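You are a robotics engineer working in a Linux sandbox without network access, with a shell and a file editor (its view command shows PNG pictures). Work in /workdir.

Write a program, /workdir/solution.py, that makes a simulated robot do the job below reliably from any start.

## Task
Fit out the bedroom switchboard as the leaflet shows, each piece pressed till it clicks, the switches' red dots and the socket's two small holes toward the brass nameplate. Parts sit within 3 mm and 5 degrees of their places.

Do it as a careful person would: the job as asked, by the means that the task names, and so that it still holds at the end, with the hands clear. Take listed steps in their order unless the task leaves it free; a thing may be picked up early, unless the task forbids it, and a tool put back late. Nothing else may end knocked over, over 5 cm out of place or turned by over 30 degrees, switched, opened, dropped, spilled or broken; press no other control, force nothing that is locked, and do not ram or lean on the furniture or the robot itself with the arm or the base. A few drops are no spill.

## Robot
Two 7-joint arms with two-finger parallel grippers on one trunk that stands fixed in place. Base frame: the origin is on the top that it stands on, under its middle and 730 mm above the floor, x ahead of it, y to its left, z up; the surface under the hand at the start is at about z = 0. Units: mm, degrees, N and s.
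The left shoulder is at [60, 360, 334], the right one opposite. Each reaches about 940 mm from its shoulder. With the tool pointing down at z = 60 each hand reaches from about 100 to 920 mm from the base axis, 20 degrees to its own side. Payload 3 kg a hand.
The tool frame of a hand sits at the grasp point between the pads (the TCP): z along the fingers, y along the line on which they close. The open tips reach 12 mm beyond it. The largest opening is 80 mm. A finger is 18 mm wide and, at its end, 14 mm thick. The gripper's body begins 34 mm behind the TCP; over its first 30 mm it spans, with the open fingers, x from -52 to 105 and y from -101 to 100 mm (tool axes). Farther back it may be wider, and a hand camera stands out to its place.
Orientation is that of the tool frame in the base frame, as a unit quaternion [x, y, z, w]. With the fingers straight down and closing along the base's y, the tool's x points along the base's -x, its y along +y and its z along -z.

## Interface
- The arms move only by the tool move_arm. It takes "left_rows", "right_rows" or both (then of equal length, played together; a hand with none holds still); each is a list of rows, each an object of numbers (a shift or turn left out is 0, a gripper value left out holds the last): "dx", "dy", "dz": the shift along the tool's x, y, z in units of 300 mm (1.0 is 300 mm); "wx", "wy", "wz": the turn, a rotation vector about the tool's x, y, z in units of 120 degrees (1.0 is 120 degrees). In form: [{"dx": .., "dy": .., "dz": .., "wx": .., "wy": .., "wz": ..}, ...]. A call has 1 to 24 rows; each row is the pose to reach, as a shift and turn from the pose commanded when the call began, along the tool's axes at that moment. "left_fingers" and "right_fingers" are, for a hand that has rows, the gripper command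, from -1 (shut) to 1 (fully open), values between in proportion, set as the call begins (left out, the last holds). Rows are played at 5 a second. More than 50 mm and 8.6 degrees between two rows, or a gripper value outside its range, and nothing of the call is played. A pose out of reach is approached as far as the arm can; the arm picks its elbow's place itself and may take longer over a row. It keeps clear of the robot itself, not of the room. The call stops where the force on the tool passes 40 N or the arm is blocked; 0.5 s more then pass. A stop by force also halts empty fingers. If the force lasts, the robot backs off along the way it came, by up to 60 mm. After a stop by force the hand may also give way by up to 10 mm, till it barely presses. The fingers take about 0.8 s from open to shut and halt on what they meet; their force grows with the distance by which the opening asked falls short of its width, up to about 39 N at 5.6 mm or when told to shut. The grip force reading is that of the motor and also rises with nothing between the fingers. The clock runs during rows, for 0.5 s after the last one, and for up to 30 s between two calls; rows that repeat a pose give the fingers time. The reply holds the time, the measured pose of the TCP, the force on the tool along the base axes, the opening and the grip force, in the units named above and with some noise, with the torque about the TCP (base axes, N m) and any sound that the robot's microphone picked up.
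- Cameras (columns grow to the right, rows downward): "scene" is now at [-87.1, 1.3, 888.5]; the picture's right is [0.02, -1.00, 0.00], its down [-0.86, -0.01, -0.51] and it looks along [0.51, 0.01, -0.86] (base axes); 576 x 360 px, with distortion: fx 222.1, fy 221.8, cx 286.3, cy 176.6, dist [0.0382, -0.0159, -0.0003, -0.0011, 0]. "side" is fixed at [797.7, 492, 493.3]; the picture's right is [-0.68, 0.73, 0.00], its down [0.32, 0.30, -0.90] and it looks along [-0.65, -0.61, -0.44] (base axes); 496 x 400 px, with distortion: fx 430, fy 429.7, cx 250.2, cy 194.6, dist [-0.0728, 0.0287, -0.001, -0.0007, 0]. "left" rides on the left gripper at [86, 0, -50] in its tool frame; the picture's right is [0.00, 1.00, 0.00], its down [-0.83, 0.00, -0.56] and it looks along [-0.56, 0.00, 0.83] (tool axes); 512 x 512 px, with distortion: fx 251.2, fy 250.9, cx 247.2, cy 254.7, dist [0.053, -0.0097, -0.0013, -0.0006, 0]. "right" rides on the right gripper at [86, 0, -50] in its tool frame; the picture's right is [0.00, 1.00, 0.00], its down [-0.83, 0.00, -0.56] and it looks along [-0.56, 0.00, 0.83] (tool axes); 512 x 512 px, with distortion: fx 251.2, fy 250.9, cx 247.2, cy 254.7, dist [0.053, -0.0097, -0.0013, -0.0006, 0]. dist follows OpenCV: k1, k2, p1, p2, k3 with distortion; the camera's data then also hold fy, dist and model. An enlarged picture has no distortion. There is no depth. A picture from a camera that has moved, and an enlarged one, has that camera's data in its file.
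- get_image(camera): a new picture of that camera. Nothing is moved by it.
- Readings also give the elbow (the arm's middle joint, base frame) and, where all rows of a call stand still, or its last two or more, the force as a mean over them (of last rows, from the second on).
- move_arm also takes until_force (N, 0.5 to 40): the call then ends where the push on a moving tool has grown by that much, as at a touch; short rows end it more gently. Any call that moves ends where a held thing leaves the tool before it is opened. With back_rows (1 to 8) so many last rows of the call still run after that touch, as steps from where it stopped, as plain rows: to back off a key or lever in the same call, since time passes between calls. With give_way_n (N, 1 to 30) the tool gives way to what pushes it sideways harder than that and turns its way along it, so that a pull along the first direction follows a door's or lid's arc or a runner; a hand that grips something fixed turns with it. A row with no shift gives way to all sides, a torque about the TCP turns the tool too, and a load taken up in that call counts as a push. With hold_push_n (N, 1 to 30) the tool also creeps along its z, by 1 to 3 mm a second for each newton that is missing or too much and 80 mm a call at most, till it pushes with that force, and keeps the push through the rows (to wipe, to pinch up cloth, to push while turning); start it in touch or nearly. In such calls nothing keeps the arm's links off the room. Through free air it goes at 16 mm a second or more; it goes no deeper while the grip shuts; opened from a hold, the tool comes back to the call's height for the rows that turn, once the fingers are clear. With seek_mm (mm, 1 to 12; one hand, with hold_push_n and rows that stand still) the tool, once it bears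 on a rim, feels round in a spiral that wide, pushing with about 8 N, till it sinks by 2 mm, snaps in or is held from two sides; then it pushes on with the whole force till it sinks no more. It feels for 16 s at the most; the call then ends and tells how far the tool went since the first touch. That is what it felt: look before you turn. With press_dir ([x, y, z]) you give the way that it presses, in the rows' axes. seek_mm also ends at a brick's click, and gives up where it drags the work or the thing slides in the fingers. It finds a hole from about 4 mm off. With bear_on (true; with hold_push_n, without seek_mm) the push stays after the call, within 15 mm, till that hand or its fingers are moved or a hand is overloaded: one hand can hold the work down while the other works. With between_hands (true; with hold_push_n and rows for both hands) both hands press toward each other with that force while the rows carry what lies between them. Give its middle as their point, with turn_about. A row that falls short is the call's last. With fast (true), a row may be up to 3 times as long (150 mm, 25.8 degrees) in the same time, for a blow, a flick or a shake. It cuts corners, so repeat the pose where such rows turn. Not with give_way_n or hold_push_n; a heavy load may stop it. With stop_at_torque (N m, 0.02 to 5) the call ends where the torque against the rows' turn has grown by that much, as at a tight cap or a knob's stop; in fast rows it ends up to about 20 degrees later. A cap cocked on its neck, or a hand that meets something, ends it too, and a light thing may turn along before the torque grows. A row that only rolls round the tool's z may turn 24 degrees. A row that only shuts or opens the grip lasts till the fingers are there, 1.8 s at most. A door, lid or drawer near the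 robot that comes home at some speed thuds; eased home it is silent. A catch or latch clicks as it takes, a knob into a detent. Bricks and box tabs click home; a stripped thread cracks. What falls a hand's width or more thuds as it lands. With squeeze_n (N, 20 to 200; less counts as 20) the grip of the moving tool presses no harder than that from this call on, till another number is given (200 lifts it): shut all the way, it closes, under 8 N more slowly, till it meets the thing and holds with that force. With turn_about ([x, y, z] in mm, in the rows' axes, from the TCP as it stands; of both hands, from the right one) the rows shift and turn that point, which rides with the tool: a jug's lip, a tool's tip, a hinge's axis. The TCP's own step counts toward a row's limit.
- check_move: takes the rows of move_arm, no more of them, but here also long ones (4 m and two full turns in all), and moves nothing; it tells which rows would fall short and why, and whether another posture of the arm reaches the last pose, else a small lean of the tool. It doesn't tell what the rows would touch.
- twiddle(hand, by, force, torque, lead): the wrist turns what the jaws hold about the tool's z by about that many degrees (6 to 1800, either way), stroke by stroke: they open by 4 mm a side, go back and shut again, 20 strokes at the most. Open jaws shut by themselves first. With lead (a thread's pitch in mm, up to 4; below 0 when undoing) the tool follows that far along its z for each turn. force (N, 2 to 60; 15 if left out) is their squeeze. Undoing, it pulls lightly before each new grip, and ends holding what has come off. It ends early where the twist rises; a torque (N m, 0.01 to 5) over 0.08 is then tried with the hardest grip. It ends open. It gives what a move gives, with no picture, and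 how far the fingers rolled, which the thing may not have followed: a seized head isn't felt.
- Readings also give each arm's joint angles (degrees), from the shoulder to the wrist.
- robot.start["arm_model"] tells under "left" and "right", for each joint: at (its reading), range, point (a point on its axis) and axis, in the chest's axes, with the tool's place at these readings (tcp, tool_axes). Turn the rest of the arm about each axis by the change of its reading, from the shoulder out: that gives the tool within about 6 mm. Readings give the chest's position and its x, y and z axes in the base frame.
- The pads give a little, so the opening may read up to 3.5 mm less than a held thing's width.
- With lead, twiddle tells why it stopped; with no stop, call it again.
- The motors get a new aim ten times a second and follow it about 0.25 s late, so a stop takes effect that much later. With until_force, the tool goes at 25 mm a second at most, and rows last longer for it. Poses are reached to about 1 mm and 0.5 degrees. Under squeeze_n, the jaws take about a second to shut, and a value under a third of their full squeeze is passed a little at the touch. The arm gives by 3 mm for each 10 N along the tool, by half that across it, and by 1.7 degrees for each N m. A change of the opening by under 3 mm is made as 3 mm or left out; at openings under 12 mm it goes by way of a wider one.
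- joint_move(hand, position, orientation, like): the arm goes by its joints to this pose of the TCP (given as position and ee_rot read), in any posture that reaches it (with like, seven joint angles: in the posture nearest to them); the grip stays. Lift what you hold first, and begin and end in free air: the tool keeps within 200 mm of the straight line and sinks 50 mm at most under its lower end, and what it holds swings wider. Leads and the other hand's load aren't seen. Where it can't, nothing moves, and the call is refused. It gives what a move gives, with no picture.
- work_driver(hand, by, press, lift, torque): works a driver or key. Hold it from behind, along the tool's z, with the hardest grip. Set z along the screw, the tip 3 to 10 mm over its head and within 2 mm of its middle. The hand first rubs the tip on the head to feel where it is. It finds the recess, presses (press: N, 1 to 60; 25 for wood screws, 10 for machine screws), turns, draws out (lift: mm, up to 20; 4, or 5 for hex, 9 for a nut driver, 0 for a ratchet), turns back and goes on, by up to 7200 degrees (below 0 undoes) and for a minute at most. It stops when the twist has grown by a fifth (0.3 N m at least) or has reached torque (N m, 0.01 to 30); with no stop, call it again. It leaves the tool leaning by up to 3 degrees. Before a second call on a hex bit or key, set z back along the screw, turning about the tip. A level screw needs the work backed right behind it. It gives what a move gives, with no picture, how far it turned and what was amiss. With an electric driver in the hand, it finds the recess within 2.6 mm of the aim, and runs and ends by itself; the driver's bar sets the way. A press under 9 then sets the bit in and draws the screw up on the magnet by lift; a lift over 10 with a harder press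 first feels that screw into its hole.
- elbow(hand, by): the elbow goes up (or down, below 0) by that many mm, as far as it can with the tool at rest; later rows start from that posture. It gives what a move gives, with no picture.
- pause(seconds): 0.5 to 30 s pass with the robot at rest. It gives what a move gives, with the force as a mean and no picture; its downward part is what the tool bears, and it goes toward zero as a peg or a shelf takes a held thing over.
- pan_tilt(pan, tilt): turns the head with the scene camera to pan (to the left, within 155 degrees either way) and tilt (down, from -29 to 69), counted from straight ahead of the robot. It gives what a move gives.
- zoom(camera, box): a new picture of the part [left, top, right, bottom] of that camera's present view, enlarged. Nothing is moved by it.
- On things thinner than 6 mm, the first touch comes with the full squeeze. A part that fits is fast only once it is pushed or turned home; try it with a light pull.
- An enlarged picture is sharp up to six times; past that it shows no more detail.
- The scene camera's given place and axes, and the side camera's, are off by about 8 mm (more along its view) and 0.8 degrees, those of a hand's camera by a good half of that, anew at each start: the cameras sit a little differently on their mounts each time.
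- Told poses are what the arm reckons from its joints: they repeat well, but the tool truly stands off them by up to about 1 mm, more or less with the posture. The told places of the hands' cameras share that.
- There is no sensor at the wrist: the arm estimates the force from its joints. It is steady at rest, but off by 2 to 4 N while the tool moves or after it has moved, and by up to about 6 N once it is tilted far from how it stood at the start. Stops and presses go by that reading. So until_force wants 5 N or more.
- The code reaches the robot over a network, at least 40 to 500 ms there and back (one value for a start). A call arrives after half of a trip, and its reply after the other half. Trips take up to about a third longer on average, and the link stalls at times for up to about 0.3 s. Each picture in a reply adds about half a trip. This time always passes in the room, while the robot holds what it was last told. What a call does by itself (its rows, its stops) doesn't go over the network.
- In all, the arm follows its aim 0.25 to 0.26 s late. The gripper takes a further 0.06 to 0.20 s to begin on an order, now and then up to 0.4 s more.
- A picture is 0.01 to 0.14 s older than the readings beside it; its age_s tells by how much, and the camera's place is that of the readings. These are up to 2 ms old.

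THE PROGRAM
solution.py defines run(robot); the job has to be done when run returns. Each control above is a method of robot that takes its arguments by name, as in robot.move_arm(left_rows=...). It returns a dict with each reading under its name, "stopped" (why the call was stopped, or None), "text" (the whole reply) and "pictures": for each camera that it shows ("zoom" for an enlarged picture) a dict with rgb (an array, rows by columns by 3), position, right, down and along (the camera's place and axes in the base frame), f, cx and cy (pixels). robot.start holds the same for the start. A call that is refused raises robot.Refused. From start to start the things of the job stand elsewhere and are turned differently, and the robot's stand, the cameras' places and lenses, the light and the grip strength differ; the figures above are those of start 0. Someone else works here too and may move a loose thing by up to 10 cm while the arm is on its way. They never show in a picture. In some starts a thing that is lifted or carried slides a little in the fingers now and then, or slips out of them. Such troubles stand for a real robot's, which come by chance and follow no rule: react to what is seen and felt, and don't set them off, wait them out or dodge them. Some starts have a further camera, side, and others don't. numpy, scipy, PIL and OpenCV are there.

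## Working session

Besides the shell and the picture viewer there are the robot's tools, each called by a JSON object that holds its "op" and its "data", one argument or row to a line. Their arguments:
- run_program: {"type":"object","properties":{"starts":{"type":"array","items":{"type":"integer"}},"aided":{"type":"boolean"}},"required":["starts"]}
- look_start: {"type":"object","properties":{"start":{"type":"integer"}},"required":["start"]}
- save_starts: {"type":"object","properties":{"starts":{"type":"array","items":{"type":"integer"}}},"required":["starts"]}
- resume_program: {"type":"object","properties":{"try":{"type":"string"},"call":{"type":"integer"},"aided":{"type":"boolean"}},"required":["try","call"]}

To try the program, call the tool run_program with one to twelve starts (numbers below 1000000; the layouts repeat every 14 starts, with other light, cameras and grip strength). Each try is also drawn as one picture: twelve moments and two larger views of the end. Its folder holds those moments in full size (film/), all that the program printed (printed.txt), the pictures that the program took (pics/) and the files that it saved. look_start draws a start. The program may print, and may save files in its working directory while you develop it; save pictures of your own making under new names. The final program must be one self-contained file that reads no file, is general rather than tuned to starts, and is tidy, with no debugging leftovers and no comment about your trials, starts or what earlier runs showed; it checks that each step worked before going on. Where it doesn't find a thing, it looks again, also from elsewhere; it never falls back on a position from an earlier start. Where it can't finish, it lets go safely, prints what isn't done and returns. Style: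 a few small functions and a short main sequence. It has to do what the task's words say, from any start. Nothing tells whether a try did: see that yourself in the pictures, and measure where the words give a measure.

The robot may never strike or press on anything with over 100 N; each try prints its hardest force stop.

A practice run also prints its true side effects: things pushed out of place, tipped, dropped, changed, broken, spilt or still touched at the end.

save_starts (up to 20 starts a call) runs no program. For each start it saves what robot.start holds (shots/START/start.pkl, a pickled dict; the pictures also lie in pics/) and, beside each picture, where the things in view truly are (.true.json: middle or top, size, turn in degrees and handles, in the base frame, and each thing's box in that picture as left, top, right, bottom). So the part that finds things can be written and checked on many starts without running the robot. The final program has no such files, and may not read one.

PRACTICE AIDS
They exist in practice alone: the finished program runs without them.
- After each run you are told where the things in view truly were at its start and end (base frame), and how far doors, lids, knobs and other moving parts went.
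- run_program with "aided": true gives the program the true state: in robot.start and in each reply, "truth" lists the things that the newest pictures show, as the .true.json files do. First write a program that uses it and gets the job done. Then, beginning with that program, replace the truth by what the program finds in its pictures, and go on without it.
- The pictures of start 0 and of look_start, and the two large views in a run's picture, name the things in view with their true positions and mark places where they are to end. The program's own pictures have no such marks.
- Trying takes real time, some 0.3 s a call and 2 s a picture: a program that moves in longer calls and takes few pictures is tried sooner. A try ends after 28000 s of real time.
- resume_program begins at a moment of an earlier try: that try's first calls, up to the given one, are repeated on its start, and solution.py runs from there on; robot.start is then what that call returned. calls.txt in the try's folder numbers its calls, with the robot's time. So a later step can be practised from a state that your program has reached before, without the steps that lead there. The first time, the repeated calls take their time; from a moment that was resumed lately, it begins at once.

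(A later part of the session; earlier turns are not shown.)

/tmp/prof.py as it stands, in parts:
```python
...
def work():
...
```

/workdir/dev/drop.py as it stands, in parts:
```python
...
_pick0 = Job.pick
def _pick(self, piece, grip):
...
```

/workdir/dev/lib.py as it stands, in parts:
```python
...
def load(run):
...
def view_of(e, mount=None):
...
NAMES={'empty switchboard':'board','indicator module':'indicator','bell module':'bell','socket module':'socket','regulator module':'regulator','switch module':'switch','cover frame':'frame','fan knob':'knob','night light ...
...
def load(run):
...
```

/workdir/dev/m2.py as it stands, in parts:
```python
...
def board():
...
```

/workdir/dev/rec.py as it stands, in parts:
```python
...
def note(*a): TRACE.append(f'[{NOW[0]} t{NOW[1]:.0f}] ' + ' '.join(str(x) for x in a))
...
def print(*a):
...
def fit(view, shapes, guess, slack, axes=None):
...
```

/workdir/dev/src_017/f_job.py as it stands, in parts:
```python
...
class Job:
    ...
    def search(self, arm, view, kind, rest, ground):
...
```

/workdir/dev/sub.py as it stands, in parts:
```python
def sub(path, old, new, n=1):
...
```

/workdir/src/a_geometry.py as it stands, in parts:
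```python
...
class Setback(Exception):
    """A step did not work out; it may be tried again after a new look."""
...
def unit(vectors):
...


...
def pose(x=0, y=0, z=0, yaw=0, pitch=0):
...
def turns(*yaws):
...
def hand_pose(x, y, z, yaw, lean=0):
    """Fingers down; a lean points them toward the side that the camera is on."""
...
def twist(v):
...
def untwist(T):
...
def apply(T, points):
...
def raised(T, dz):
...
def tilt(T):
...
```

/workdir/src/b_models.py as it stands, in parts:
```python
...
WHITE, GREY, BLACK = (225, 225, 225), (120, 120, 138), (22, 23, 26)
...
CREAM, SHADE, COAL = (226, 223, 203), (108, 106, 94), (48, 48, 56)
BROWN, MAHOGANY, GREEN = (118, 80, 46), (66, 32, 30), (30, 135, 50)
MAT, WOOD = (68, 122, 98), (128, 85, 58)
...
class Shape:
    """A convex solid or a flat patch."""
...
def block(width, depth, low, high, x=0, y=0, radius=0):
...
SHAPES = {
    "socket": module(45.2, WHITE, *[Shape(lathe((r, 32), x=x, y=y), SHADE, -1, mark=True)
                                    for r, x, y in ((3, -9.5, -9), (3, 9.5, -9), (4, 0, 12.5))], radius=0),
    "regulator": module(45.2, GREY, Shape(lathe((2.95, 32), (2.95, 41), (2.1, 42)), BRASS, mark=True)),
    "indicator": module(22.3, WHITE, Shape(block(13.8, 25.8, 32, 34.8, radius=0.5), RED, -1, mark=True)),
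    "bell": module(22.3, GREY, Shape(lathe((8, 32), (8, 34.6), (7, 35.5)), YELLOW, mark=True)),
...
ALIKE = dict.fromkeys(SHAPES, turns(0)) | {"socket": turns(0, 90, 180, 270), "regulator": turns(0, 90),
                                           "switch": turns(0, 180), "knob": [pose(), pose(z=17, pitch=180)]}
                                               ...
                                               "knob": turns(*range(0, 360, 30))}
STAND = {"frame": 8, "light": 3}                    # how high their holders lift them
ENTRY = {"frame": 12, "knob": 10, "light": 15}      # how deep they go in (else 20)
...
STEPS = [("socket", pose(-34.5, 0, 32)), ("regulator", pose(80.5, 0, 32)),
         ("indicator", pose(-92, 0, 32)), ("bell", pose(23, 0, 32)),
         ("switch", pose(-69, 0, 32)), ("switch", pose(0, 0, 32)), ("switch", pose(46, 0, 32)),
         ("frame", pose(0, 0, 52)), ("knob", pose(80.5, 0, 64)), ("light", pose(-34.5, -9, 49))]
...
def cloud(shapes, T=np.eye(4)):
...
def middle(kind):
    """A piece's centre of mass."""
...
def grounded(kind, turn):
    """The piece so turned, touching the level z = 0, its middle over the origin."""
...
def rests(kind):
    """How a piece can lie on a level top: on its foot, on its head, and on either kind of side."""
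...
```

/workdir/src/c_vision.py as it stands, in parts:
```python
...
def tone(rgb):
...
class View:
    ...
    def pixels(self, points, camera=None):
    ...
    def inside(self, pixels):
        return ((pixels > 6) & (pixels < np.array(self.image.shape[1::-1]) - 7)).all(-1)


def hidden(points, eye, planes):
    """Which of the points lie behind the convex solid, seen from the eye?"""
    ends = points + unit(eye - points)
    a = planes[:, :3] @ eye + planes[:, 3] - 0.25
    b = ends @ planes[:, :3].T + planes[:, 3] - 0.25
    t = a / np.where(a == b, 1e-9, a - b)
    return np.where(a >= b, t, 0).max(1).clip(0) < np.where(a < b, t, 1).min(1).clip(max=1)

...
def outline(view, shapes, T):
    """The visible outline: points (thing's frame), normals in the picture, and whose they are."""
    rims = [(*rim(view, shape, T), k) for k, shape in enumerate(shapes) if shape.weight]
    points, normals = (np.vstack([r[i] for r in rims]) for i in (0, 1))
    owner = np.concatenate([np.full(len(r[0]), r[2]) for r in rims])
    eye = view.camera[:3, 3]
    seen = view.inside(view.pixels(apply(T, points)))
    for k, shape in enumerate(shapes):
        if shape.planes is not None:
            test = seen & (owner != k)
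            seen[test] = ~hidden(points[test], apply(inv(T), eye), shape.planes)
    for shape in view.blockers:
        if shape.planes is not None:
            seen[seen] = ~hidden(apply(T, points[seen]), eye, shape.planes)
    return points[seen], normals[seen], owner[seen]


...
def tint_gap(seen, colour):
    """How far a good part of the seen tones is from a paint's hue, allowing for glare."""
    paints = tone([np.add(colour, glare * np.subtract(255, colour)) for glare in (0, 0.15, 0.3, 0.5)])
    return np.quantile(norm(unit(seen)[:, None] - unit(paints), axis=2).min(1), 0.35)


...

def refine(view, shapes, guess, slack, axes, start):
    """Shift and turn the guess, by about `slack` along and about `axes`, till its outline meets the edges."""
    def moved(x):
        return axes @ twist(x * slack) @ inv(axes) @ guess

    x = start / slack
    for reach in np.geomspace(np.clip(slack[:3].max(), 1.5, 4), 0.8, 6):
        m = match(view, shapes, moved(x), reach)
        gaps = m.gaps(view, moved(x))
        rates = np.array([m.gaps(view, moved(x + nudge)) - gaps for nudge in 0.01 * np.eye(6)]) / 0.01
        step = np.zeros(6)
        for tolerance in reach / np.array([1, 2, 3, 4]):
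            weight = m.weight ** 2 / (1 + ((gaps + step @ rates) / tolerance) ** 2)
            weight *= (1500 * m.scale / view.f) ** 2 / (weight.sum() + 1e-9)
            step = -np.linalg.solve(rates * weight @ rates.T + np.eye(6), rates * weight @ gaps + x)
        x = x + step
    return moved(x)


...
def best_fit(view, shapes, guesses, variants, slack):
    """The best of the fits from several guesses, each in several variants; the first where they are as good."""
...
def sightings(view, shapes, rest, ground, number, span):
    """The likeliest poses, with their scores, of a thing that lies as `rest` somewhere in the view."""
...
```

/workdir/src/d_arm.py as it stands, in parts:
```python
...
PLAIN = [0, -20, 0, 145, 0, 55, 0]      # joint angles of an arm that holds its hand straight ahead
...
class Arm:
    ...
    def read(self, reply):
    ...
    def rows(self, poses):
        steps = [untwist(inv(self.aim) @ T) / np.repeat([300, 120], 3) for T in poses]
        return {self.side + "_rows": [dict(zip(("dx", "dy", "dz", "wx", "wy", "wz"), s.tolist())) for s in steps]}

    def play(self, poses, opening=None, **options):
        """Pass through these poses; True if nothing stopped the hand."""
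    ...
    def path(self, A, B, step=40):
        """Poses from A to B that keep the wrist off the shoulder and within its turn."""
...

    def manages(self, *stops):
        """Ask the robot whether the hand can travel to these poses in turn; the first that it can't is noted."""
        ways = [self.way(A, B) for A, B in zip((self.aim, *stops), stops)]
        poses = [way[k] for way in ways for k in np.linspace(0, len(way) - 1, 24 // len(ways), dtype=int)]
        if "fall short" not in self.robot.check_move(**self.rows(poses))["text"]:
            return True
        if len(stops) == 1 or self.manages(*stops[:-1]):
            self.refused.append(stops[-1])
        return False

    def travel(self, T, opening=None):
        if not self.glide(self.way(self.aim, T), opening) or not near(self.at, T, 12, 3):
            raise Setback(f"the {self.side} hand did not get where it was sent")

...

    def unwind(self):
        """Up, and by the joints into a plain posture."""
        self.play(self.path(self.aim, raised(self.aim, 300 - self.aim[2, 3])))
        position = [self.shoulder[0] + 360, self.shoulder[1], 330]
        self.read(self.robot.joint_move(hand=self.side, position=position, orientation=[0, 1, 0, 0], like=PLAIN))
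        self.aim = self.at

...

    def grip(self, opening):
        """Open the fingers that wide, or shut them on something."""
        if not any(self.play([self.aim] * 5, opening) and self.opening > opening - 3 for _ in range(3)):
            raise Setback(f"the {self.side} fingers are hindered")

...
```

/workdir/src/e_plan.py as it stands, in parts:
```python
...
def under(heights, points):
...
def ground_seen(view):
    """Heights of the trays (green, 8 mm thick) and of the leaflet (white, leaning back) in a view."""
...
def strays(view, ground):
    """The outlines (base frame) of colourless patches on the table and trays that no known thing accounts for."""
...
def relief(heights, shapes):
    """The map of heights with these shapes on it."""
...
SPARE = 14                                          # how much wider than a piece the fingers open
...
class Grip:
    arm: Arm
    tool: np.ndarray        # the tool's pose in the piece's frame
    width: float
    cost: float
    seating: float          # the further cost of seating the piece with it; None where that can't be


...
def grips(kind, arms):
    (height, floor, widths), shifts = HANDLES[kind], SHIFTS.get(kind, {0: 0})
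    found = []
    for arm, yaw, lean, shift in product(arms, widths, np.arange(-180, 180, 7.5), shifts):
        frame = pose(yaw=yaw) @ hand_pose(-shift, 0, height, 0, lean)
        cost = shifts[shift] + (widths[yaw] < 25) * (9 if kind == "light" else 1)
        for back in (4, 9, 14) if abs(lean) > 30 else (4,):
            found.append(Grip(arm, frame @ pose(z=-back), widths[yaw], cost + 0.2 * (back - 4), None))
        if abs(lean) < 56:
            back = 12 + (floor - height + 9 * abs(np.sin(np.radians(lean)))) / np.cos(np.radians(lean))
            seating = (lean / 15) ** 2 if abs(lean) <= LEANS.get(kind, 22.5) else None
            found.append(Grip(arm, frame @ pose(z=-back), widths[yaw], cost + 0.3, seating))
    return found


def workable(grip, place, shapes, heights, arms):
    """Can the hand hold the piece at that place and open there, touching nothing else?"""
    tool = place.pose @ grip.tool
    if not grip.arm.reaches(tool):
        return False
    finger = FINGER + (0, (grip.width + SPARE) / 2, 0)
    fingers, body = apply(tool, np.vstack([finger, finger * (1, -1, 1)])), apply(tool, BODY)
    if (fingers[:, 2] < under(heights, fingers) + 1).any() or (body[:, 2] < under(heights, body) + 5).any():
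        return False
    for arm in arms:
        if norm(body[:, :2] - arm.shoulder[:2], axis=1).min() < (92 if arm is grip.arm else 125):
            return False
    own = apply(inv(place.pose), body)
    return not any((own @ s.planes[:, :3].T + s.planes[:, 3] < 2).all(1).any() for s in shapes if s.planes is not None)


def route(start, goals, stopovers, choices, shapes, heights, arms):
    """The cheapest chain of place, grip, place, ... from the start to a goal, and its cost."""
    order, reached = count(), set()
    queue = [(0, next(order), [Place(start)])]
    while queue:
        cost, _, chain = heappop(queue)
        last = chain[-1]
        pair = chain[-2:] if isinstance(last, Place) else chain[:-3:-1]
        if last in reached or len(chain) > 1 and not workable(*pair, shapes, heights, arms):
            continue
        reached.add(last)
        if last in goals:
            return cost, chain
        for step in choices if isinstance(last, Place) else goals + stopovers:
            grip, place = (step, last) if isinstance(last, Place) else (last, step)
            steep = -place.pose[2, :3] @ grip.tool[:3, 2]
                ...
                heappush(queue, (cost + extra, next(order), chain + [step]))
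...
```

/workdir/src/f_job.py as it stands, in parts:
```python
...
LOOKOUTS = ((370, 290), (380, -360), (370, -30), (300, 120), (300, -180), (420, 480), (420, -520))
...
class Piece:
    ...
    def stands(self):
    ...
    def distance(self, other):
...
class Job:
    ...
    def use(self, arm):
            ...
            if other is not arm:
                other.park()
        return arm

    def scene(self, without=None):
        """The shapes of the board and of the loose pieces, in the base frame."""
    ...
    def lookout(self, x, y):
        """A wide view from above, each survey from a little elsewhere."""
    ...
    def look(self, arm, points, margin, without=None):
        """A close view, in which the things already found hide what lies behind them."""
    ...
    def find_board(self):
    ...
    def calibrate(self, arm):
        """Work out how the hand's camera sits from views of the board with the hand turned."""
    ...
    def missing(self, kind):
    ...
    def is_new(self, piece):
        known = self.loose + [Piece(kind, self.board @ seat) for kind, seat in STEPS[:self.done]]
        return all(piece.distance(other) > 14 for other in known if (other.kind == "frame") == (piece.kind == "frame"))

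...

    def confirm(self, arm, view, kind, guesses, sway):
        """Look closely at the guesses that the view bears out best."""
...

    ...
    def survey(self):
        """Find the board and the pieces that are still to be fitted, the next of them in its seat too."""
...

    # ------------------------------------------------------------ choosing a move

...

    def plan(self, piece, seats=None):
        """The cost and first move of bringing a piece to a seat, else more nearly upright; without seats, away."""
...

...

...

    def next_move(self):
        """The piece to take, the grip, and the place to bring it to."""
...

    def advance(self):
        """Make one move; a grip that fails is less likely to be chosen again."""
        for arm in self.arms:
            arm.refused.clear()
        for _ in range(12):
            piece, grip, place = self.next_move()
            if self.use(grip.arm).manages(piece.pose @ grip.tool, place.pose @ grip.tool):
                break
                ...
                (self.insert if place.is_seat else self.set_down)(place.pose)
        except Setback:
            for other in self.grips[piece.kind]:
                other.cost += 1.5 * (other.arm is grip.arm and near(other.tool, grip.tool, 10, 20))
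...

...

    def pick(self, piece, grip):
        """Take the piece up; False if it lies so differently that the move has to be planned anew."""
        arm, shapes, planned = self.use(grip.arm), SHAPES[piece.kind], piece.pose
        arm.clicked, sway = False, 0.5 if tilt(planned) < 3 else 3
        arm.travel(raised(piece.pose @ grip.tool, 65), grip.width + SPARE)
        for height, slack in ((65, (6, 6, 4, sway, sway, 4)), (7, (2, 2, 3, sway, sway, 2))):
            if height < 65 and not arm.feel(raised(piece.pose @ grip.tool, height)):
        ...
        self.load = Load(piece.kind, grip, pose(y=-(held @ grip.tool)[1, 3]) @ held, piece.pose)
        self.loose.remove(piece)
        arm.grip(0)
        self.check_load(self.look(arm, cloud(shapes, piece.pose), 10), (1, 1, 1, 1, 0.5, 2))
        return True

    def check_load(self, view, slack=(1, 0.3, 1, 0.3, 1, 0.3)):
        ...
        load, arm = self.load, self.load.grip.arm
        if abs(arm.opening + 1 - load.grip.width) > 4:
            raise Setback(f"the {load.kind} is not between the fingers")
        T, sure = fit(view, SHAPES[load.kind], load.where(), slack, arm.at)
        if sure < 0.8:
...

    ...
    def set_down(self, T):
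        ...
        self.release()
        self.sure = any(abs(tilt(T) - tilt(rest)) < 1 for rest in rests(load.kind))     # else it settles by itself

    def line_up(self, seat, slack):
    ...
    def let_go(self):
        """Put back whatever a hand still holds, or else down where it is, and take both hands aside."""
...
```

```bash
cd /workdir; cp -r src dev/src_020; cat dev/sub.py; echo ------; cat dev/drop.py; echo ------; cat dev/rec.py; echo -----; cat dev/lib.py; echo ----; cat dev/tr.sh dev/build.sh
```

```text
def sub(path, old, new, n=1):
    s=open('/workdir/'+path).read(); assert s.count(old)>=1, (path, old); open('/workdir/'+path,'w').write(s.replace(old,new,n))
G,B,V,A,P,J=['src/'+n+'.py' for n in 'a_geometry b_models c_vision d_arm e_plan f_job'.split()]
------

# ---- forced drops (development only)
DROPS = {}
_pick0 = Job.pick
def _pick(self, piece, grip):
    if 'rng' not in DROPS:
        DROPS['rng'] = rng = np.random.default_rng(int(abs(self.board[0, 3] * 1000 + self.board[1, 3] * 77)))
        DROPS['steps'] = {int(rng.choice(7)), int(rng.choice([7, 8, 9]))}
        print('drops at', DROPS['steps'])
    rng, origin = DROPS['rng'], piece.pose
    if not _pick0(self, piece, grip): return False
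    if self.done in DROPS['steps']:
        DROPS['steps'].remove(self.done); arm = grip.arm
        way = arm.way(arm.aim, self.load.tool_for(raised(DROPS['place'], 45)))
        k = 3 if rng.random() < 0.8 else int(rng.integers(3, max(4, len(way) - 2)))
        sway = 2 if piece.kind == 'frame' else 6
        tw = twist(np.r_[0, 0, 0, rng.uniform(-sway, sway, 2), 0])
        arm.play(way[:k] + [way[k - 1] @ tw])
        print('DROP', piece.kind, arm.at[:3, 3], f'row {k} of {len(way)}')
        more = [T @ tw for T in way[k:k + 3]]
        arm.play(more + more[-1:] * 3, grip.width + 14); arm.play([arm.aim] * 6, 0)
        raise Setback('dropped on purpose')
    return True
Job.pick = _pick
_next0 = Job.next_move
def _next1(self):
    out = _next0(self); DROPS['place'] = out[2].pose; return out
Job.next_move = _next1
------


# ---- recorder (development only)
import pickle as _pk, traceback as _tb, time as _time
np.set_printoptions(precision=1, suppress=True, linewidth=200)
LOG, TRUTH, NOW, TRACE = [], [None], [0, 0], []
def note(*a): TRACE.append(f'[{NOW[0]} t{NOW[1]:.0f}] ' + ' '.join(str(x) for x in a))
_print = print
def print(*a):
    note(*a)
    if not str(a[0]).startswith(('   ', 'DROP', 'drops at')) and 'on purpose' not in str(a[0]): _print(f'[{NOW[0]}]', *a)
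_view_init, _look, _fit = View.__init__, Arm.look, fit
def _init(self, picture, mount, blockers):
    _view_init(self, picture, mount, blockers); self.picture = picture
View.__init__ = _init
def _rec_look(self, *a, **k):
    v = _look(self, *a, **k); v.n = len(LOG)
    pic = dict(v.picture); pic['jpg'] = cv2.imencode('.jpg', pic.pop('rgb'), [1, 97])[1]
    LOG.append(dict(picture=pic, mount=self.mount, at=self.at, opening=self.opening, side=self.side, fits=[], truth=TRUTH[0], call=NOW[0],
                    why='/'.join(f.name for f in _tb.extract_stack()[-3:-1])))
    return v
Arm.look = _rec_look
def _name(shapes): return next((k for k, s in SHAPES.items() if s is shapes), f'board{JOB[0].done}')
def fit(view, shapes, guess, slack, axes=None):
    T, sure = _fit(view, shapes, guess, slack, axes)
    e = LOG[view.n]
    e['fits'].append(dict(name=_name(shapes), guess=guess, T=T, sure=sure, slack=slack, axes=axes, blockers=[s.points for s in view.blockers[5:] if s.planes is not None] if len(e['fits']) < 6 else None))
    if not any(w in e['why'] for w in ('confirm', 'lookout', 'identify')):
        A = pose(*guess[:3, 3]) if axes is None else axes
        note(f"  v{view.n} {e['why']} {_name(shapes)} sure {sure:.2f} moved", untwist(inv(A) @ T @ inv(guess) @ A), 'at', T[:3, 3], f'{heading(T):.1f}')
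    return T, sure
JOB = [None]
_job_init, _next = Job.__init__, Job.next_move
def _ji(self, robot): JOB[0] = self; _job_init(self, robot)
Job.__init__ = _ji
def _nm(self):
    SNAPS.append(dict(call=NOW[0], done=self.done, board=self.board, loose=[(p.kind, p.pose) for p in self.loose], ground=np.float16(self.ground),
                      arms=[{k: v for k, v in a.__dict__.items() if k != 'robot'} for a in self.arms]))
    t0 = _time.process_time(); piece, grip, place = out = _next(self); W = piece.pose @ grip.tool
    note('MOVE', piece.kind, piece.pose[:3, 3], grip.arm.side, f'w{grip.width} yaw {heading(W):.0f} lean {np.degrees(np.arcsin(W[2, 0])):.0f} ->',
         'seat' if place.is_seat else place.pose[:3, 3], f'{heading(place.pose @ grip.tool):.0f} lean {np.degrees(np.arcsin((place.pose @ grip.tool)[2, 0])):.0f} tilt {tilt(piece.pose):.0f}>{tilt(place.pose):.0f} {_time.process_time() - t0:.0f}s', self.arms[0].joints.astype(int)[[2, 4]], self.arms[1].joints.astype(int)[[2, 4]])
    return out
Job.next_move = _nm
_survey = Job.survey
KNOWN = {}
NAMES = {'indicator module':'indicator','bell module':'bell','socket module':'socket','regulator module':'regulator','switch module':'switch','cover frame':'frame','fan knob':'knob','night light':'light'}
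def _sv(self):
    t0, n0 = _time.process_time(), len(LOG); _survey(self)
    true = {(NAMES[t['name']], tuple(t['centre']), t['tilt']) for e in LOG[n0:] for t in e['truth'] or [] if t['name'] in NAMES}
    out = []
    for p in self.loose:
        c = cloud(SHAPES[p.kind]); c = apply(p.pose, (c.min(0) + c.max(0)) / 2)
        t = min((t for t in true if t[0] == p.kind), key=lambda t: norm(c - t[1]), default=(None, (0, 0, 0), 0)); true.discard(t)
        if tilt(p.pose) > 3 or p.kind == STEPS[self.done][0] or norm(c - t[1]) > 5 or t[2] > 3:
            out.append(f'{p.kind} {c.round().astype(int)} t{tilt(p.pose):.0f} (true t{t[2]:.0f} off {norm(c - t[1]):.0f})')
    miss = list(filter(self.missing, SHAPES))
    note('SURVEY', f'{_time.process_time() - t0:.0f}s v{n0}-{len(LOG) - 1}', '; '.join(out), *(['MISSING', miss, [t for t in true if t[0] in miss and (t[1][2] < 45 or t[2] > 3 or t[0] != 'switch')]] if miss else []))
Job.survey = _sv
ERR, SNAPS = [], []
_play = Arm.play
def _rec_play(self, poses, opening=None, **o):
    before = self.aim; ok = _play(self, poses, opening, **o)
    ERR.append(dict(call=NOW[0], side=self.side, before=before, aim=self.aim, at=self.at, ok=ok, n=len(poses), force=self.force, options=o, why='/'.join(f.name for f in _tb.extract_stack()[-3:-1])))
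    return ok
Arm.play = _rec_play
class Spy:
    def __init__(s, r): s.r, s.start, s.Refused = r, r.start, r.Refused
    def __getattr__(s, name):
        def call(**k):
            out = getattr(s.r, name)(**k); NOW[0] += 1; NOW[1] = out.get('time', NOW[1])
            if 'truth' in out: TRUTH[0] = out['truth']
            if out.get('stopped') or 'heard' in out:
                side = 'left' if 'left_rows' in k else 'right'
                note('    stopped:', (out.get('stopped') or '').replace('the force on the tool changed by as much as was asked', 'TOUCH').split('; the commanded')[0][11:150], '| heard:', out.get('heard'), out[side + '_position'], out[side + '_contact_force'], out[side + '_width'])
            if name == 'check_move' and 'fall short' in out['text']: note('    CHECK', out['text'][:170])
            if 'seek_mm' in k or name == 'joint_move' or 'out of reach' in out['text']: note('    TEXT', [l for l in out['text'].split('\n') if not l.startswith(('left_', 'right_', 'chest', 'time'))], out.get('left_joint angles'), out.get('right_joint angles'))
            return out
        return call
_run = run
def run(robot):
    t0 = _time.time()
    try: _run(Spy(robot))
    except Exception: print(_tb.format_exc()[-700:])
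    finally:
        print(f'views {len(LOG)} sim {NOW[1]:.0f}s real {_time.time() - t0:.0f}s cpu {_time.process_time():.0f}s')
        _pk.dump(LOG, open('log.pkl', 'wb')); _pk.dump((ERR, SNAPS), open('state.pkl', 'wb')); open('trace.txt', 'w').write('\n'.join(TRACE) + '\n')
-----
import glob, pickle, sys, time
exec(''.join(open(f).read() for f in sorted(glob.glob('/workdir/src/[a-z]_*.py'))))
np.set_printoptions(precision=2, suppress=True, linewidth=200)
from PIL import Image
def load(run):
    return pickle.load(open(glob.glob(f'/workdir/runs/{run}/log.pkl')[0], 'rb'))
def view_of(e, mount=None):
    return View(e['picture'], e['mount'] if mount is None else mount, [s.moved(e['at']) for s in hand_shapes(e['opening'])])
def draw(e, v, items, size=None):
    im = np.ascontiguousarray(e['picture']['rgb']).copy()
    k = 1 if size is None else size / im.shape[0]
    im = cv2.resize(im, None, fx=k, fy=k, interpolation=cv2.INTER_CUBIC)
    for shapes, T in items:
        p, n, o = outline(v, shapes, T)
        for q in v.pixels(apply(T, p)):
            cv2.circle(im, tuple(np.int32(((q + .5) * k - .5) * 8)), 8, (255, 0, 255), -1, cv2.LINE_AA, 3)
    return im
def sheet(ims, path, cols=4, size=400, labels=None):
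    ims = [cv2.resize(i, (size, size), interpolation=cv2.INTER_AREA) for i in ims]
    if labels:
        for i, l in zip(ims, labels): cv2.putText(i, str(l), (4, 16), 0, 0.5, (255, 255, 0), 1, cv2.LINE_AA)
    while len(ims) % cols: ims.append(np.zeros_like(ims[0]))
    Image.fromarray(np.vstack([np.hstack(ims[i:i + cols]) for i in range(0, len(ims), cols)])).save(path)
NAMES={'empty switchboard':'board','indicator module':'indicator','bell module':'bell','socket module':'socket','regulator module':'regulator','switch module':'switch','cover frame':'frame','fan knob':'knob','night light':'light'}
_load=load
def load(run):
    L=_load(run)
    for e in L:
        if 'jpg' in e['picture']: e['picture']['rgb']=cv2.imdecode(e['picture']['jpg'],1)
    return L
def shapes_of(name): return board_shapes(int(name[5:])) if name.startswith('board') else SHAPES[name]
def parts(view, shapes, T):
    m = match(view, shapes, T, 1.5)
    good = (m.weight > 0) & (abs(m.gaps(view, T)) < max(0.5, 1.2 / m.scale))
    inner = view.sample((m.edges - max(2, 1.3 * m.scale) * m.normals)[None])[0]
    return [(k, int((m.owner==k).sum()), round(good[m.owner==k].mean(),2), round(float(1.6-5*tint_gap(inner[m.owner==k], s.colour)),2)) for k,s in enumerate(shapes) if (m.owner==k).any()]
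class _R: pass
def job_at(run, call):
    ERR,SN=pickle.load(open(f'/workdir/runs/{run}/state.pkl','rb')); s=next(s for s in SN if s['call']>=call)
    r=_R(); r.start=pickle.load(open('/workdir/shots/0/start.pkl','rb')); job=Job(r)
    job.done,job.board,job.ground=s['done'],s['board'],np.float32(s['ground']); job.loose=[Piece(k,T) for k,T in s['loose']]
    return job
----
#!/bin/sh
grep -E "MOVE|CHECK|DROP|SURVEY|Setback|TEXT|limit|seated" /workdir/runs/$1/trace.txt | sed -e 's/"[a-z]* joints allow[^"]*"//' -e 's/approached as far as the arm can: //' | cut -c1-${2:-260}
#!/bin/sh
cd /workdir
if [ "$1" = final ]; then cat src/[a-z]_*.py > solution.py; else cat src/[a-z]_*.py $1 dev/rec.py > solution.py; fi
python3 -c "import ast;ast.parse(open('solution.py').read())" && wc -l solution.py
```

```bash
cd /workdir; cat > /tmp/e1.py <<'EOF'
exec(open('/workdir/dev/sub.py').read())
# vision
sub(V, '''        return ((pixels > 6) & (pixels < np.array(self.image.shape[1::-1]) - 7)).all(-1)
''', '''        return ((pixels > 6) & (pixels < np.array(self.image.shape[1::-1]) - 7)).all(-1)

    def shows(self, points):
        """Which of the points are in the picture and behind none of the blockers?"""
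        seen = self.inside(self.pixels(points))
        for shape in self.blockers:
            if shape.planes is not None:
                seen[seen] = ~hidden(points[seen], self.camera[:3, 3], shape.planes)
        return seen
''')
sub(V, '''    eye = view.camera[:3, 3]
    seen = view.inside(view.pixels(apply(T, points)))
    for k, shape in enumerate(shapes):
        if shape.planes is not None:
            test = seen & (owner != k)
            seen[test] = ~hidden(points[test], apply(inv(T), eye), shape.planes)
    for shape in view.blockers:
        if shape.planes is not None:
            seen[seen] = ~hidden(apply(T, points[seen]), eye, shape.planes)
''', '''    seen, eye = view.shows(apply(T, points)), (inv(T) @ view.camera)[:3, 3]
    for k, shape in enumerate(shapes):
        if shape.planes is not None:
            test = seen & (owner != k)
            seen[test] = ~hidden(points[test], eye, shape.planes)
''')
sub(V, '''    """How far a good part of the seen tones is from a paint's hue, allowing for glare."""
    paints = tone([np.add(colour, glare * np.subtract(255, colour)) for glare in (0, 0.15, 0.3, 0.5)])
''', '''    """How far a good part of the seen tones is from a paint's hue, allowing for shadow and glare."""
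    paints = tone((colour + np.outer((-0.12, 0, 0.15, 0.3, 0.5), np.subtract(255, colour))).clip(0))
''')
# arm
sub(A, '''        steps = [untwist(inv(self.aim) @ T) / np.repeat([300, 120], 3) for T in poses]
''', '''        steps = np.array([untwist(inv(self.aim) @ T) for T in poses])
        for before, turn in zip(steps[:, 3:], steps[1:, 3:]):
            if norm(turn - before) > 180:       # it goes on past half a turn
                turn -= 360 * unit(turn)
        steps /= np.repeat([300, 120], 3)
''')
old = open('/workdir/'+A).read()
a, b = old.index('    def manages('), old.index('    def travel(')
old = old[:a] + '''    def manages(self, T):
        """Ask the robot whether the hand can travel to that pose; one that it can't is noted."""
        way = self.way(self.aim, T)
        poses = [way[k] for k in np.linspace(0, len(way) - 1, min(len(way), 24), dtype=int)]
        if "fall short" in self.robot.check_move(**self.rows(poses))["text"]:
            self.refused.append(T)
            return False
        return True

''' + old[b:]
a, b = old.index('    def unwind('), old.index('    def grip(')
old = old[:a] + '''    def straighten(self, anyway=False):
        """An arm that has got twisted goes up, and by its joints into a plain posture."""
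        if anyway or abs(self.joints[[2, 4]]).max() > 60:
            self.play(self.path(self.aim, raised(self.aim, 380 - self.aim[2, 3])))
            ahead = [self.shoulder[0] + 360, self.shoulder[1], 400]
            with suppress(self.robot.Refused):
                self.read(self.robot.joint_move(hand=self.side, position=ahead, orientation=[0, 1, 0, 0], like=PLAIN))
            self.aim = self.at

    def park(self):
        """Out to the side, away from the work."""
        if not self.parked:
            T = hand_pose(self.shoulder[0] + 200, self.shoulder[1] + self.sign * 330, 260, self.sign * 30)
            self.straighten()
            try:
                self.travel(T)
            except Setback:
                self.straighten(anyway=True)
                self.travel(T)
            self.parked = True

''' + old[b:]
open('/workdir/'+A,'w').write(old)
# plan
sub(P, '''    seating: float          # the further cost of seating the piece with it; None where that can't be
''', '''    seating: float = None   # the further cost of seating the piece with it; None where that can't be
    rough: bool = False     # the piece turns as the fingers shut, so it can only be shifted
''')
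sub(P, "cost + 0.2 * (back - 4), None))", "cost + 0.2 * (back - 4)))")
sub(P, '''def workable(''', '''def rough_grips(kind, T, arms):
    """Grips from any side on a piece that lies at T, but for those that would squeeze its face."""
    found = []
    for yaw, lean, roll, dz in product(range(0, 360, 15), range(-54, 55, 18), (0, -10, 10), (4, 10)):
        tool = inv(T) @ raised(hand_pose(*apply(T, middle(kind)), yaw, lean), dz) @ twist([0, 0, 0, roll, 0, 0])
        across = cloud(SHAPES[kind], inv(tool))[:, 1]
        width, tool = np.ptp(across), tool @ pose(y=(across.min() + across.max()) / 2)
        if width + SPARE < 80 and abs(tool[2, 1]) < 0.7:
            found += [Grip(arm, tool, width, 50 + width / 4 + abs(roll) / 5 + dz / 4, rough=True) for arm in arms]
    return found


def workable(''')
# job
sub(J, '''                other.park()
        return arm
''', '''                other.park()
        arm.straighten()
        return arm
''')
sub(J, "piece.distance(other) > 14 for", "piece.distance(other) > 18 for")
old = open('/workdir/'+J).read()
a, b = old.index('    def plan('), old.index('    def next_move(')
old = old[:a] + '''    def aims(self, piece, seats, heights):
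        """Goals, stopovers and grips: to a seat, else more nearly upright, else into the open; without seats, away."""
        kind, exact = piece.kind, self.grips[piece.kind]
        lies = [rest @ turn for rest in rests(kind) for turn in turns(0, 180)]
        lie = max(lies, key=lambda T: T[2, :3] @ piece.pose[2, :3])
        spots = [] if kind == "light" and tilt(lie) == 0 else self.spots(kind, lie, heights, 7)
        if not seats:
            yield [spot for spot in spots if piece.distance(Piece(kind, spot.pose)) > 150], spots, exact
            return
        if tilt(lie) < 45 or kind == "light":
            yield seats, spots, exact
        lies = [grounded(kind, Rotation.from_euler(axis, sign * angle, degrees=True))
                for angle, axis, sign in product(np.arange(0, tilt(lie) - 50, 7.5), "xy", (1, -1))]
        yield [spot for T in lies for spot in self.spots(kind, T, heights, 20 + tilt(T) / 2)], spots, exact
        yield spots, [], rough_grips(kind, piece.pose, self.arms)

    def plan(self, piece, seats=None):
        """The cost and the first move of the best that can be done with a piece."""
        heights = relief(self.ground, self.scene(piece))
        for goals, stopovers, choices in self.aims(piece, seats, heights):
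            cost, chain = route(piece.pose, goals, stopovers, choices, SHAPES[piece.kind], heights, self.arms)
            if chain:
                return cost, (piece, chain[1], chain[2])
        return np.inf, None

''' + old[b:]
a, b = old.index('    def advance('), old.index('        except Setback:\n            for other in self.grips')
old = old[:a] + '''    def advance(self):
        """Make one move; a grip that fails is less likely to be chosen again."""
        piece, grip, place = self.next_move()
        try:
            if self.pick(piece, grip, place):
                (self.insert if place.is_seat else self.set_down)(place.pose)
''' + old[b:]
a = old.index('def run(robot):')
old = old[:a] + '''def carry_out_step(job, setbacks):
    """Fit the next piece, looking the table over anew after each setback; False if that can't be done."""
    step, surveys = job.done, job.surveys
    for _ in range(40):
        try:
            if not job.sure:
                job.survey()
            job.advance()
        except setbacks as setback:
            print(f"Setback: {setback}.")
            job.sure = False
        if job.done > step or job.surveys > surveys + 9:
            break
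    return job.done > step


def run(robot):
    job, setbacks = Job(robot), (Setback, robot.Refused)
    for arm in job.arms:
        arm.play(arm.path(arm.aim, raised(arm.aim, 50)))
    for _ in STEPS:
        if not carry_out_step(job, setbacks):
            break
    with suppress(*setbacks):
        job.let_go()
    left = [kind for kind, _ in STEPS[job.done:]]
    print(f"Not fitted: {', '.join(left)}." if left else "The switchboard is fitted out.")
'''
open('/workdir/'+J,'w').write(old)
sub(P, '''    while queue:
''', '''    while queue and goals:
''')
sub(J, '''    def pick(self, piece, grip):
        """Take the piece up; False if it lies so differently that the move has to be planned anew."""
        arm, shapes, planned = self.use(grip.arm), SHAPES[piece.kind], piece.pose
        arm.clicked, sway = False, 0.5 if tilt(planned) < 3 else 3
        arm.travel(raised(piece.pose @ grip.tool, 65), grip.width + SPARE)
''', '''    def pick(self, piece, grip, place):
        """Take the piece up; False if the move has to be planned anew, being out of reach or the piece elsewhere."""
        arm, shapes, planned = self.use(grip.arm), SHAPES[piece.kind], piece.pose
        arm.clicked, sway = False, 0.5 if tilt(planned) < 3 else 3
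        if not arm.manages(planned @ grip.tool):
            return False
        arm.travel(raised(planned @ grip.tool, 65), grip.width + SPARE)
        if not arm.manages(place.pose @ grip.tool):
            return False
''')
sub(J, '''        self.loose.remove(piece)
        arm.grip(0)
''', '''        self.loose.remove(piece)
        arm.refused.clear()
        arm.grip(0)
''')
sub(J, '''        if abs(arm.opening + 1 - load.grip.width) > 4:
            raise Setback(f"the {load.kind} is not between the fingers")
''', '''        if arm.opening < 10 or abs(arm.opening + 1 - load.grip.width) > 4 and not load.grip.rough:
            raise Setback(f"the {load.kind} is not between the fingers")
        if load.grip.rough:
            return
''')
sub(J, '''        self.sure = any(abs(tilt(T) - tilt(rest)) < 1 for rest in rests(load.kind))     # else it settles by itself
''', '''        self.sure = not load.grip.rough and any(abs(tilt(T) - tilt(rest)) < 1 for rest in rests(load.kind))
''')
EOF
python3 /tmp/e1.py && cat > dev/expo.py <<'EOF'
exec(open('/workdir/dev/lib.py').read())
import os
from collections import defaultdict
R=defaultdict(list)
for d in sorted(glob.glob('/workdir/runs/017_*'))+sorted(glob.glob('/workdir/runs/020_*')):
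    L=load(os.path.basename(d))
    for n,e in enumerate(L):
        if 'confirm' in e['why'] and e['fits']:
            f=max(e['fits'],key=lambda f:f['sure'])
            if f['sure']<0.68: continue
            v=view_of(e); v.blockers+=[Shape(p,BLACK) for p in e['fits'][0]['blockers']]
            c=cloud(SHAPES[f['name']]); c=apply(f['T'],(c.min(0)+c.max(0))/2)
            off=min([norm(c-t['centre']) for t in e['truth'] or [] if NAMES.get(t['name'])==f['name']],default=999)
            R[f['name'],off<6].append((round(v.shows(cloud(SHAPES[f['name']],f['T'])).mean(),2),d[-11:],n))
for k,v in sorted(R.items()): print(k,len(v),sorted(v)[:4])
EOF
python3 dev/expo.py
```

```text
('bell', np.True_) 4 [(np.float64(1.0), '020_start40', 16), (np.float64(1.0), '020_start41', 16), (np.float64(1.0), '020_start42', 16), (np.float64(1.0), '020_start43', 16)]
('frame', np.False_) 7 [(np.float64(0.16), '020_start43', 158), (np.float64(0.16), '020_start43', 209), (np.float64(0.22), '020_start43', 197), (np.float64(0.5), '020_start43', 175)]
('frame', np.True_) 21 [(np.float64(0.95), '020_start40', 85), (np.float64(0.95), '020_start41', 95), (np.float64(0.95), '020_start43', 102), (np.float64(1.0), '020_start40', 22)]
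('indicator', np.True_) 4 [(np.float64(1.0), '020_start40', 15), (np.float64(1.0), '020_start41', 15), (np.float64(1.0), '020_start42', 15), (np.float64(1.0), '020_start43', 15)]
('knob', np.True_) 24 [(np.float64(1.0), '020_start40', 23), (np.float64(1.0), '020_start40', 67), (np.float64(1.0), '020_start40', 86), (np.float64(1.0), '020_start40', 109)]
('light', np.True_) 26 [(np.float64(1.0), '020_start40', 24), (np.float64(1.0), '020_start40', 68), (np.float64(1.0), '020_start40', 87), (np.float64(1.0), '020_start40', 110)]
('regulator', np.True_) 4 [(np.float64(1.0), '020_start40', 14), (np.float64(1.0), '020_start41', 14), (np.float64(1.0), '020_start42', 14), (np.float64(1.0), '020_start43', 14)]
('socket', np.True_) 4 [(np.float64(1.0), '020_start40', 13), (np.float64(1.0), '020_start41', 13), (np.float64(1.0), '020_start42', 13), (np.float64(1.0), '020_start43', 13)]
('switch', np.True_) 15 [(np.float64(1.0), '020_start40', 17), (np.float64(1.0), '020_start40', 18), (np.float64(1.0), '020_start40', 19), (np.float64(1.0), '020_start41', 17)]
```

```bash
cd /workdir; cat > /tmp/e2.py <<'EOF'
exec(open('/workdir/dev/sub.py').read())
sub(V, '''def refine(''', '''def exposed(view, shapes, T):
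    """Are the thing's marks mostly within the picture and behind nothing else?"""
    return view.shows(cloud([shape for shape in shapes if shape.mark], T)).mean() > 0.6


def refine(''')
old = open('/workdir/'+J).read()
a, b = old.index('    def confirm('), old.index('    # ------------------------------------------------------------ choosing')
old = old[:a] + '''    def untried(self, view, kind, guesses):
        return [T for T in guesses if self.is_new(Piece(kind, T)) and exposed(view, SHAPES[kind], T)]

    def confirm(self, arm, view, kind, guesses, sway, floor=-8):
        """Look closely at the guesses that the view bears out best."""
        shapes, slack = SHAPES[kind], (3, 3, 2 + sway, sway, sway, 6)
        slides = sorted(range(-36, 37, 6), key=abs) if kind == "frame" else [0]
        fits = [best_fit(view, shapes, [T @ pose(x) for x in slides], ALIKE[kind], slack)
                for T in self.untried(view, kind, guesses)]
        found = []
        for T, sure in sorted(fits, key=lambda option: -option[1])[:self.missing(kind) + 3]:
            if sure > 0.45 and sum(surety > 0.85 for surety, _ in found) < self.missing(kind):
                close = self.look(arm, cloud(shapes, T), 12)
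                T, sure = best_fit(close, shapes, [T], ALIKE[kind], slack)
                if exposed(close, shapes, T) and cloud(shapes, T)[:, 2].min() > floor:
                    found.append((sure, Piece(kind, T)))
        self.note(found)

    def identify(self, arm, points, level, ground):
        """How each missing small piece would best fit what lies at these points, any way up."""
        view, found = self.look(arm, points, 25), []
        for kind in filter(self.missing, SMALL):
            shapes, lies = SHAPES[kind], [raised(rest, level) for rest in rests(kind)]
            seen = [option for lie in lies for option in sightings(view, shapes, lie, ground, 2, 360)]
            guesses = self.untried(view, kind, [T for _, T in sorted(seen, key=lambda option: -option[0])])
            fits = [best_fit(view, shapes, [T], ALIKE[kind], (4, 4, 4, 4, 4, 4)) for T in guesses[:5]]
            fits.sort(key=lambda option: -option[1])
            if fits and 0.35 < fits[0][1] < 0.85:       # it may lean on something
                fits += [fit(view, shapes, T, (4, 4, 4, 15, 15, 4)) for T, _ in fits[:2]]
            found += [(sure, Piece(kind, T)) for T, sure in fits if exposed(view, shapes, T)]
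        return found

    def search_standing(self, arm, view, earlier):
        """Look for the pieces where they stood before; the first time, as they are laid out on the trays."""
        for kind in filter(self.missing, SHAPES):
            guesses = [piece.pose for piece in earlier if piece.kind == kind and piece.stands()]
            if not earlier:
                lie = pose(z=8 + STAND.get(kind, 0))
                seen = sightings(view, SHAPES[kind], lie, MAT, self.missing(kind) + 3, 180)
                guesses = [T for score, T in seen if score > 0.35]
            self.confirm(arm, view, kind, guesses, 1)

    def search_strayed(self, arm, view):
        """Look for pieces that have been moved or have fallen."""
        for level, ground in ((14, MAT), (2, WOOD)):
            if self.missing("frame"):
                seen = sightings(view, SHAPES["frame"], pose(z=level), ground, 4, 180)
                self.confirm(arm, view, "frame", [T for _, T in seen], 4)
        known = None
        while known != len(self.loose) and any(map(self.missing, SMALL)):
            known, view.blockers, found = len(self.loose), view.hand + self.scene(), []
            for points in strays(view, self.ground):
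                on_tray = under(self.ground, points).mean() > 4
                found += self.identify(arm, points, *((8, MAT) if on_tray else (0, WOOD)))
            self.note(found)

    def search_board(self, arm, view):
        """Look for pieces that have come to lie in the next seat or elsewhere on the switchboard."""
        kind, seat = STEPS[self.done]
        if self.missing(kind):
            seats = [raised(self.board @ seat, dz) for dz in range(0, ENTRY.get(kind, 20) + 1, 5)]
            self.confirm(arm, view, kind, seats, 2, seat[2, 3] - 3)
        for (level, ground), x in product(((55, CREAM), (18, MAHOGANY)), (-90, 0, 90)):
            if any(map(self.missing, SMALL)):
                points = apply(self.board, block(70, 90, level, level + 20, x))
                self.note(self.identify(arm, points, level, ground), 0.8)

    def sweep(self, places, search, *more, least=0):
        """Search from these places in turn, while anything is missing."""
        for k, place in enumerate(places):
            if k < least or any(map(self.missing, SHAPES)):
                arm, view = self.lookout(*place)
                view.blockers += self.scene()
                self.ground = np.maximum(self.ground, ground_seen(view))
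                search(arm, view, *more)

    def survey(self):
        """Find the board and the pieces that are still to be fitted."""
        self.surveys += 1
        self.let_go()
        for arm in self.arms[::-1]:
            arm.refused.clear()
            if not arm.calibrated:
                self.find_board()
                self.calibrate(arm)
        self.ground = ground_seen(self.find_board())
        earlier, self.loose = self.loose, []
        self.sweep(LOOKOUTS[:3], self.search_standing, earlier, least=2)
        lost = [piece.pose[:2, 3] + (60, 0) for piece in earlier if self.is_new(piece)]
        nearest = sorted(LOOKOUTS, key=lambda place: min((norm(place - spot) for spot in lost), default=0))
        self.sweep(nearest, self.search_strayed)
        self.sweep([self.board[:2, 3] + (90, 0)], self.search_board)
        self.sure = True

''' + old[b:]
open('/workdir/'+J,'w').write(old)
sub(B, '''STAND = {''', '''SMALL = [kind for kind in SHAPES if kind != "frame"]
STAND = {''')
sub('dev/drop.py','def _pick(self, piece, grip):','def _pick(self, piece, grip, place):')
sub('dev/drop.py','_pick0(self, piece, grip)','_pick0(self, piece, grip, place)')
EOF
python3 /tmp/e2.py; cat dev/plan_test.py; cat dev/tumble_test.py; ls runs/020_start40; tail -3 runs/020_start4*/printed.txt
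```

```text
exec(open('/workdir/dev/lib.py').read())
import json
class R: pass
for s in (eval(sys.argv[1]) if len(sys.argv)>1 else range(14)):
    r=R(); r.start=pickle.load(open(f'shots/{s}/start.pkl','rb')); job=Job(r)
    things={}
    for f in glob.glob(f'shots/{s}/pics/*.true.json'):
        d=json.load(open(f)); d=d if isinstance(d,list) else d.get('things',d)
        for t in d: things[t['name'],tuple(t['centre'])]=t
    for t in things.values():
        T=pose(*t['centre'][:2],t['foot_top_z'][0],t['yaw']); k=NAMES.get(t['name'])
        if k=='board': job.board=T
        elif k: job.loose.append(Piece(k,T))
        elif t['name'] in('module board','cover board'): job.ground=relief(job.ground,[Shape(block(*t['size'][:2],0,8),MAT).moved(T)])
    line=f'{s} n={len(job.loose)}:'; t0=time.time()
    while job.done<10:
        try: piece,grip,place=job.next_move()
        except Setback as e:
            line+=f' FAIL({e})'; job.loose=[p for p in job.loose if p.kind!=STEPS[job.done][0]]; job.done+=1; continue
        W=piece.pose@grip.tool; lean=np.degrees(np.arcsin(W[2,0]))
        line+=f" {piece.kind[:3]}{'' if place.is_seat else '~'}:{grip.arm.side[0].upper()}{'n' if grip.width<25 else ''}{heading(W):.0f}/{lean:.0f}"+(f"x{grip.tool[0,3]:.0f}" if piece.kind=='frame' else '')+f">{heading(place.pose@grip.tool):.0f}"
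        if place.is_seat: job.loose.remove(piece); job.done+=1
        else: piece.pose=place.pose
    print(line,f'{time.time()-t0:.0f}s',flush=True)
exec(open('/workdir/dev/lib.py').read())
import json
class R: pass
def setup(s):
    r=R(); r.start=pickle.load(open(f'/workdir/shots/{s}/start.pkl','rb')); job=Job(r)
    things={}
    for f in glob.glob(f'/workdir/shots/{s}/pics/*.true.json'):
        d=json.load(open(f)); d=d if isinstance(d,list) else d.get('things',d)
        for t in d: things[t['name'],tuple(t['centre'])]=t
    for t in things.values():
        T=pose(*t['centre'][:2],t['foot_top_z'][0],t['yaw']); k=NAMES.get(t['name'])
        if k=='board': job.board=T
        elif k: job.loose.append(Piece(k,T))
        elif t['name'] in('module board','cover board'): job.ground=relief(job.ground,[Shape(block(*t['size'][:2],0,8),MAT).moved(T)])
    x=PLAN[...,0]; job.ground=np.where((x>470)&(abs(PLAN[...,1]+20)<220),15+1.5*(x-470),job.ground).astype(np.float32)
    return job
def settle(kind,T,heights):
    p=cloud(SHAPES[kind])-middle(kind); d=-T[2,:3]; H=ConvexHull(p); P=p[H.vertices]
    for _ in range(3000):
        q=P[np.argmax(P@d)]; g=q-(q@d)*d; d=d-0.002*g/max(norm(g),1e-6); d/=norm(d)
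    lies=[r@t for r in rests(kind) for t in turns(0,180)]
    lie=max(lies,key=lambda L:-L[2,:3]@d)
    Rr=Rotation.align_vectors([(0,0,1)],[T[:3,:3]@lie[2,:3]])[0]*Rotation.from_matrix(T[:3,:3])
    c=apply(T,middle(kind)); return pose(*c[:2],round(cloud(SHAPES[kind],T)[:,2].min()))@grounded(kind,Rr)
rng=np.random.default_rng(int(sys.argv[1]))
for n in range(int(sys.argv[2])):
    s=rng.integers(14); job=setup(s); job.done=int(rng.choice(eval(sys.argv[3]) if len(sys.argv)>3 else [0,1,2,3,4,5,6,8,9,9])); kind=STEPS[job.done][0]
    for k,_ in STEPS[:job.done]: job.loose.remove(next(p for p in job.loose if p.kind==k))
    piece=next(p for p in job.loose if p.kind==kind); job.loose=[p for p in job.loose if p is piece or p.kind!=kind]
    rest=rests(kind)[rng.integers(1,len(rests(kind)))]; h=relief(job.ground,job.scene(piece)); src=piece.pose[:2,3].copy()
    while True:
        c=src+(job.board[:2,3]-src)*rng.uniform(0,.8)+rng.normal(0,35,2); T=pose(*c,0,rng.uniform(0,360))@rest
        b=under(h,cloud(SHAPES[kind],T))
        if np.ptp(b)==0 and b[0]<=8: piece.pose=raised(T,b[0]); break
    line=f'L{s} {kind} tilt {tilt(rest):.0f} at {c.round()} yaw {heading(T):.0f}:'; t0=time.time()
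    for m in range(7):
        try: p,grip,place=job.next_move()
        except Setback as e: line+=f' FAIL({e})'; break
        W=p.pose@grip.tool; X=place.pose@grip.tool; le=lambda W:np.degrees(np.arcsin(W[2,0]))
        line+=f" {'' if p is piece else p.kind}[{grip.arm.side[0].upper()}{grip.width:.0f} {le(W):.0f}>{le(X):.0f} {'SEAT' if place.is_seat else f't{tilt(place.pose):.0f}'}]"
        if place.is_seat: break
        p.pose=settle(p.kind,place.pose,h)
    print(line,f'{time.time()-t0:.0f}s',flush=True)
calls.txt
film
film.png
log.pkl
pics
printed.txt
solution.py
state.pkl
trace.txttail: option used in invalid context -- 3
```

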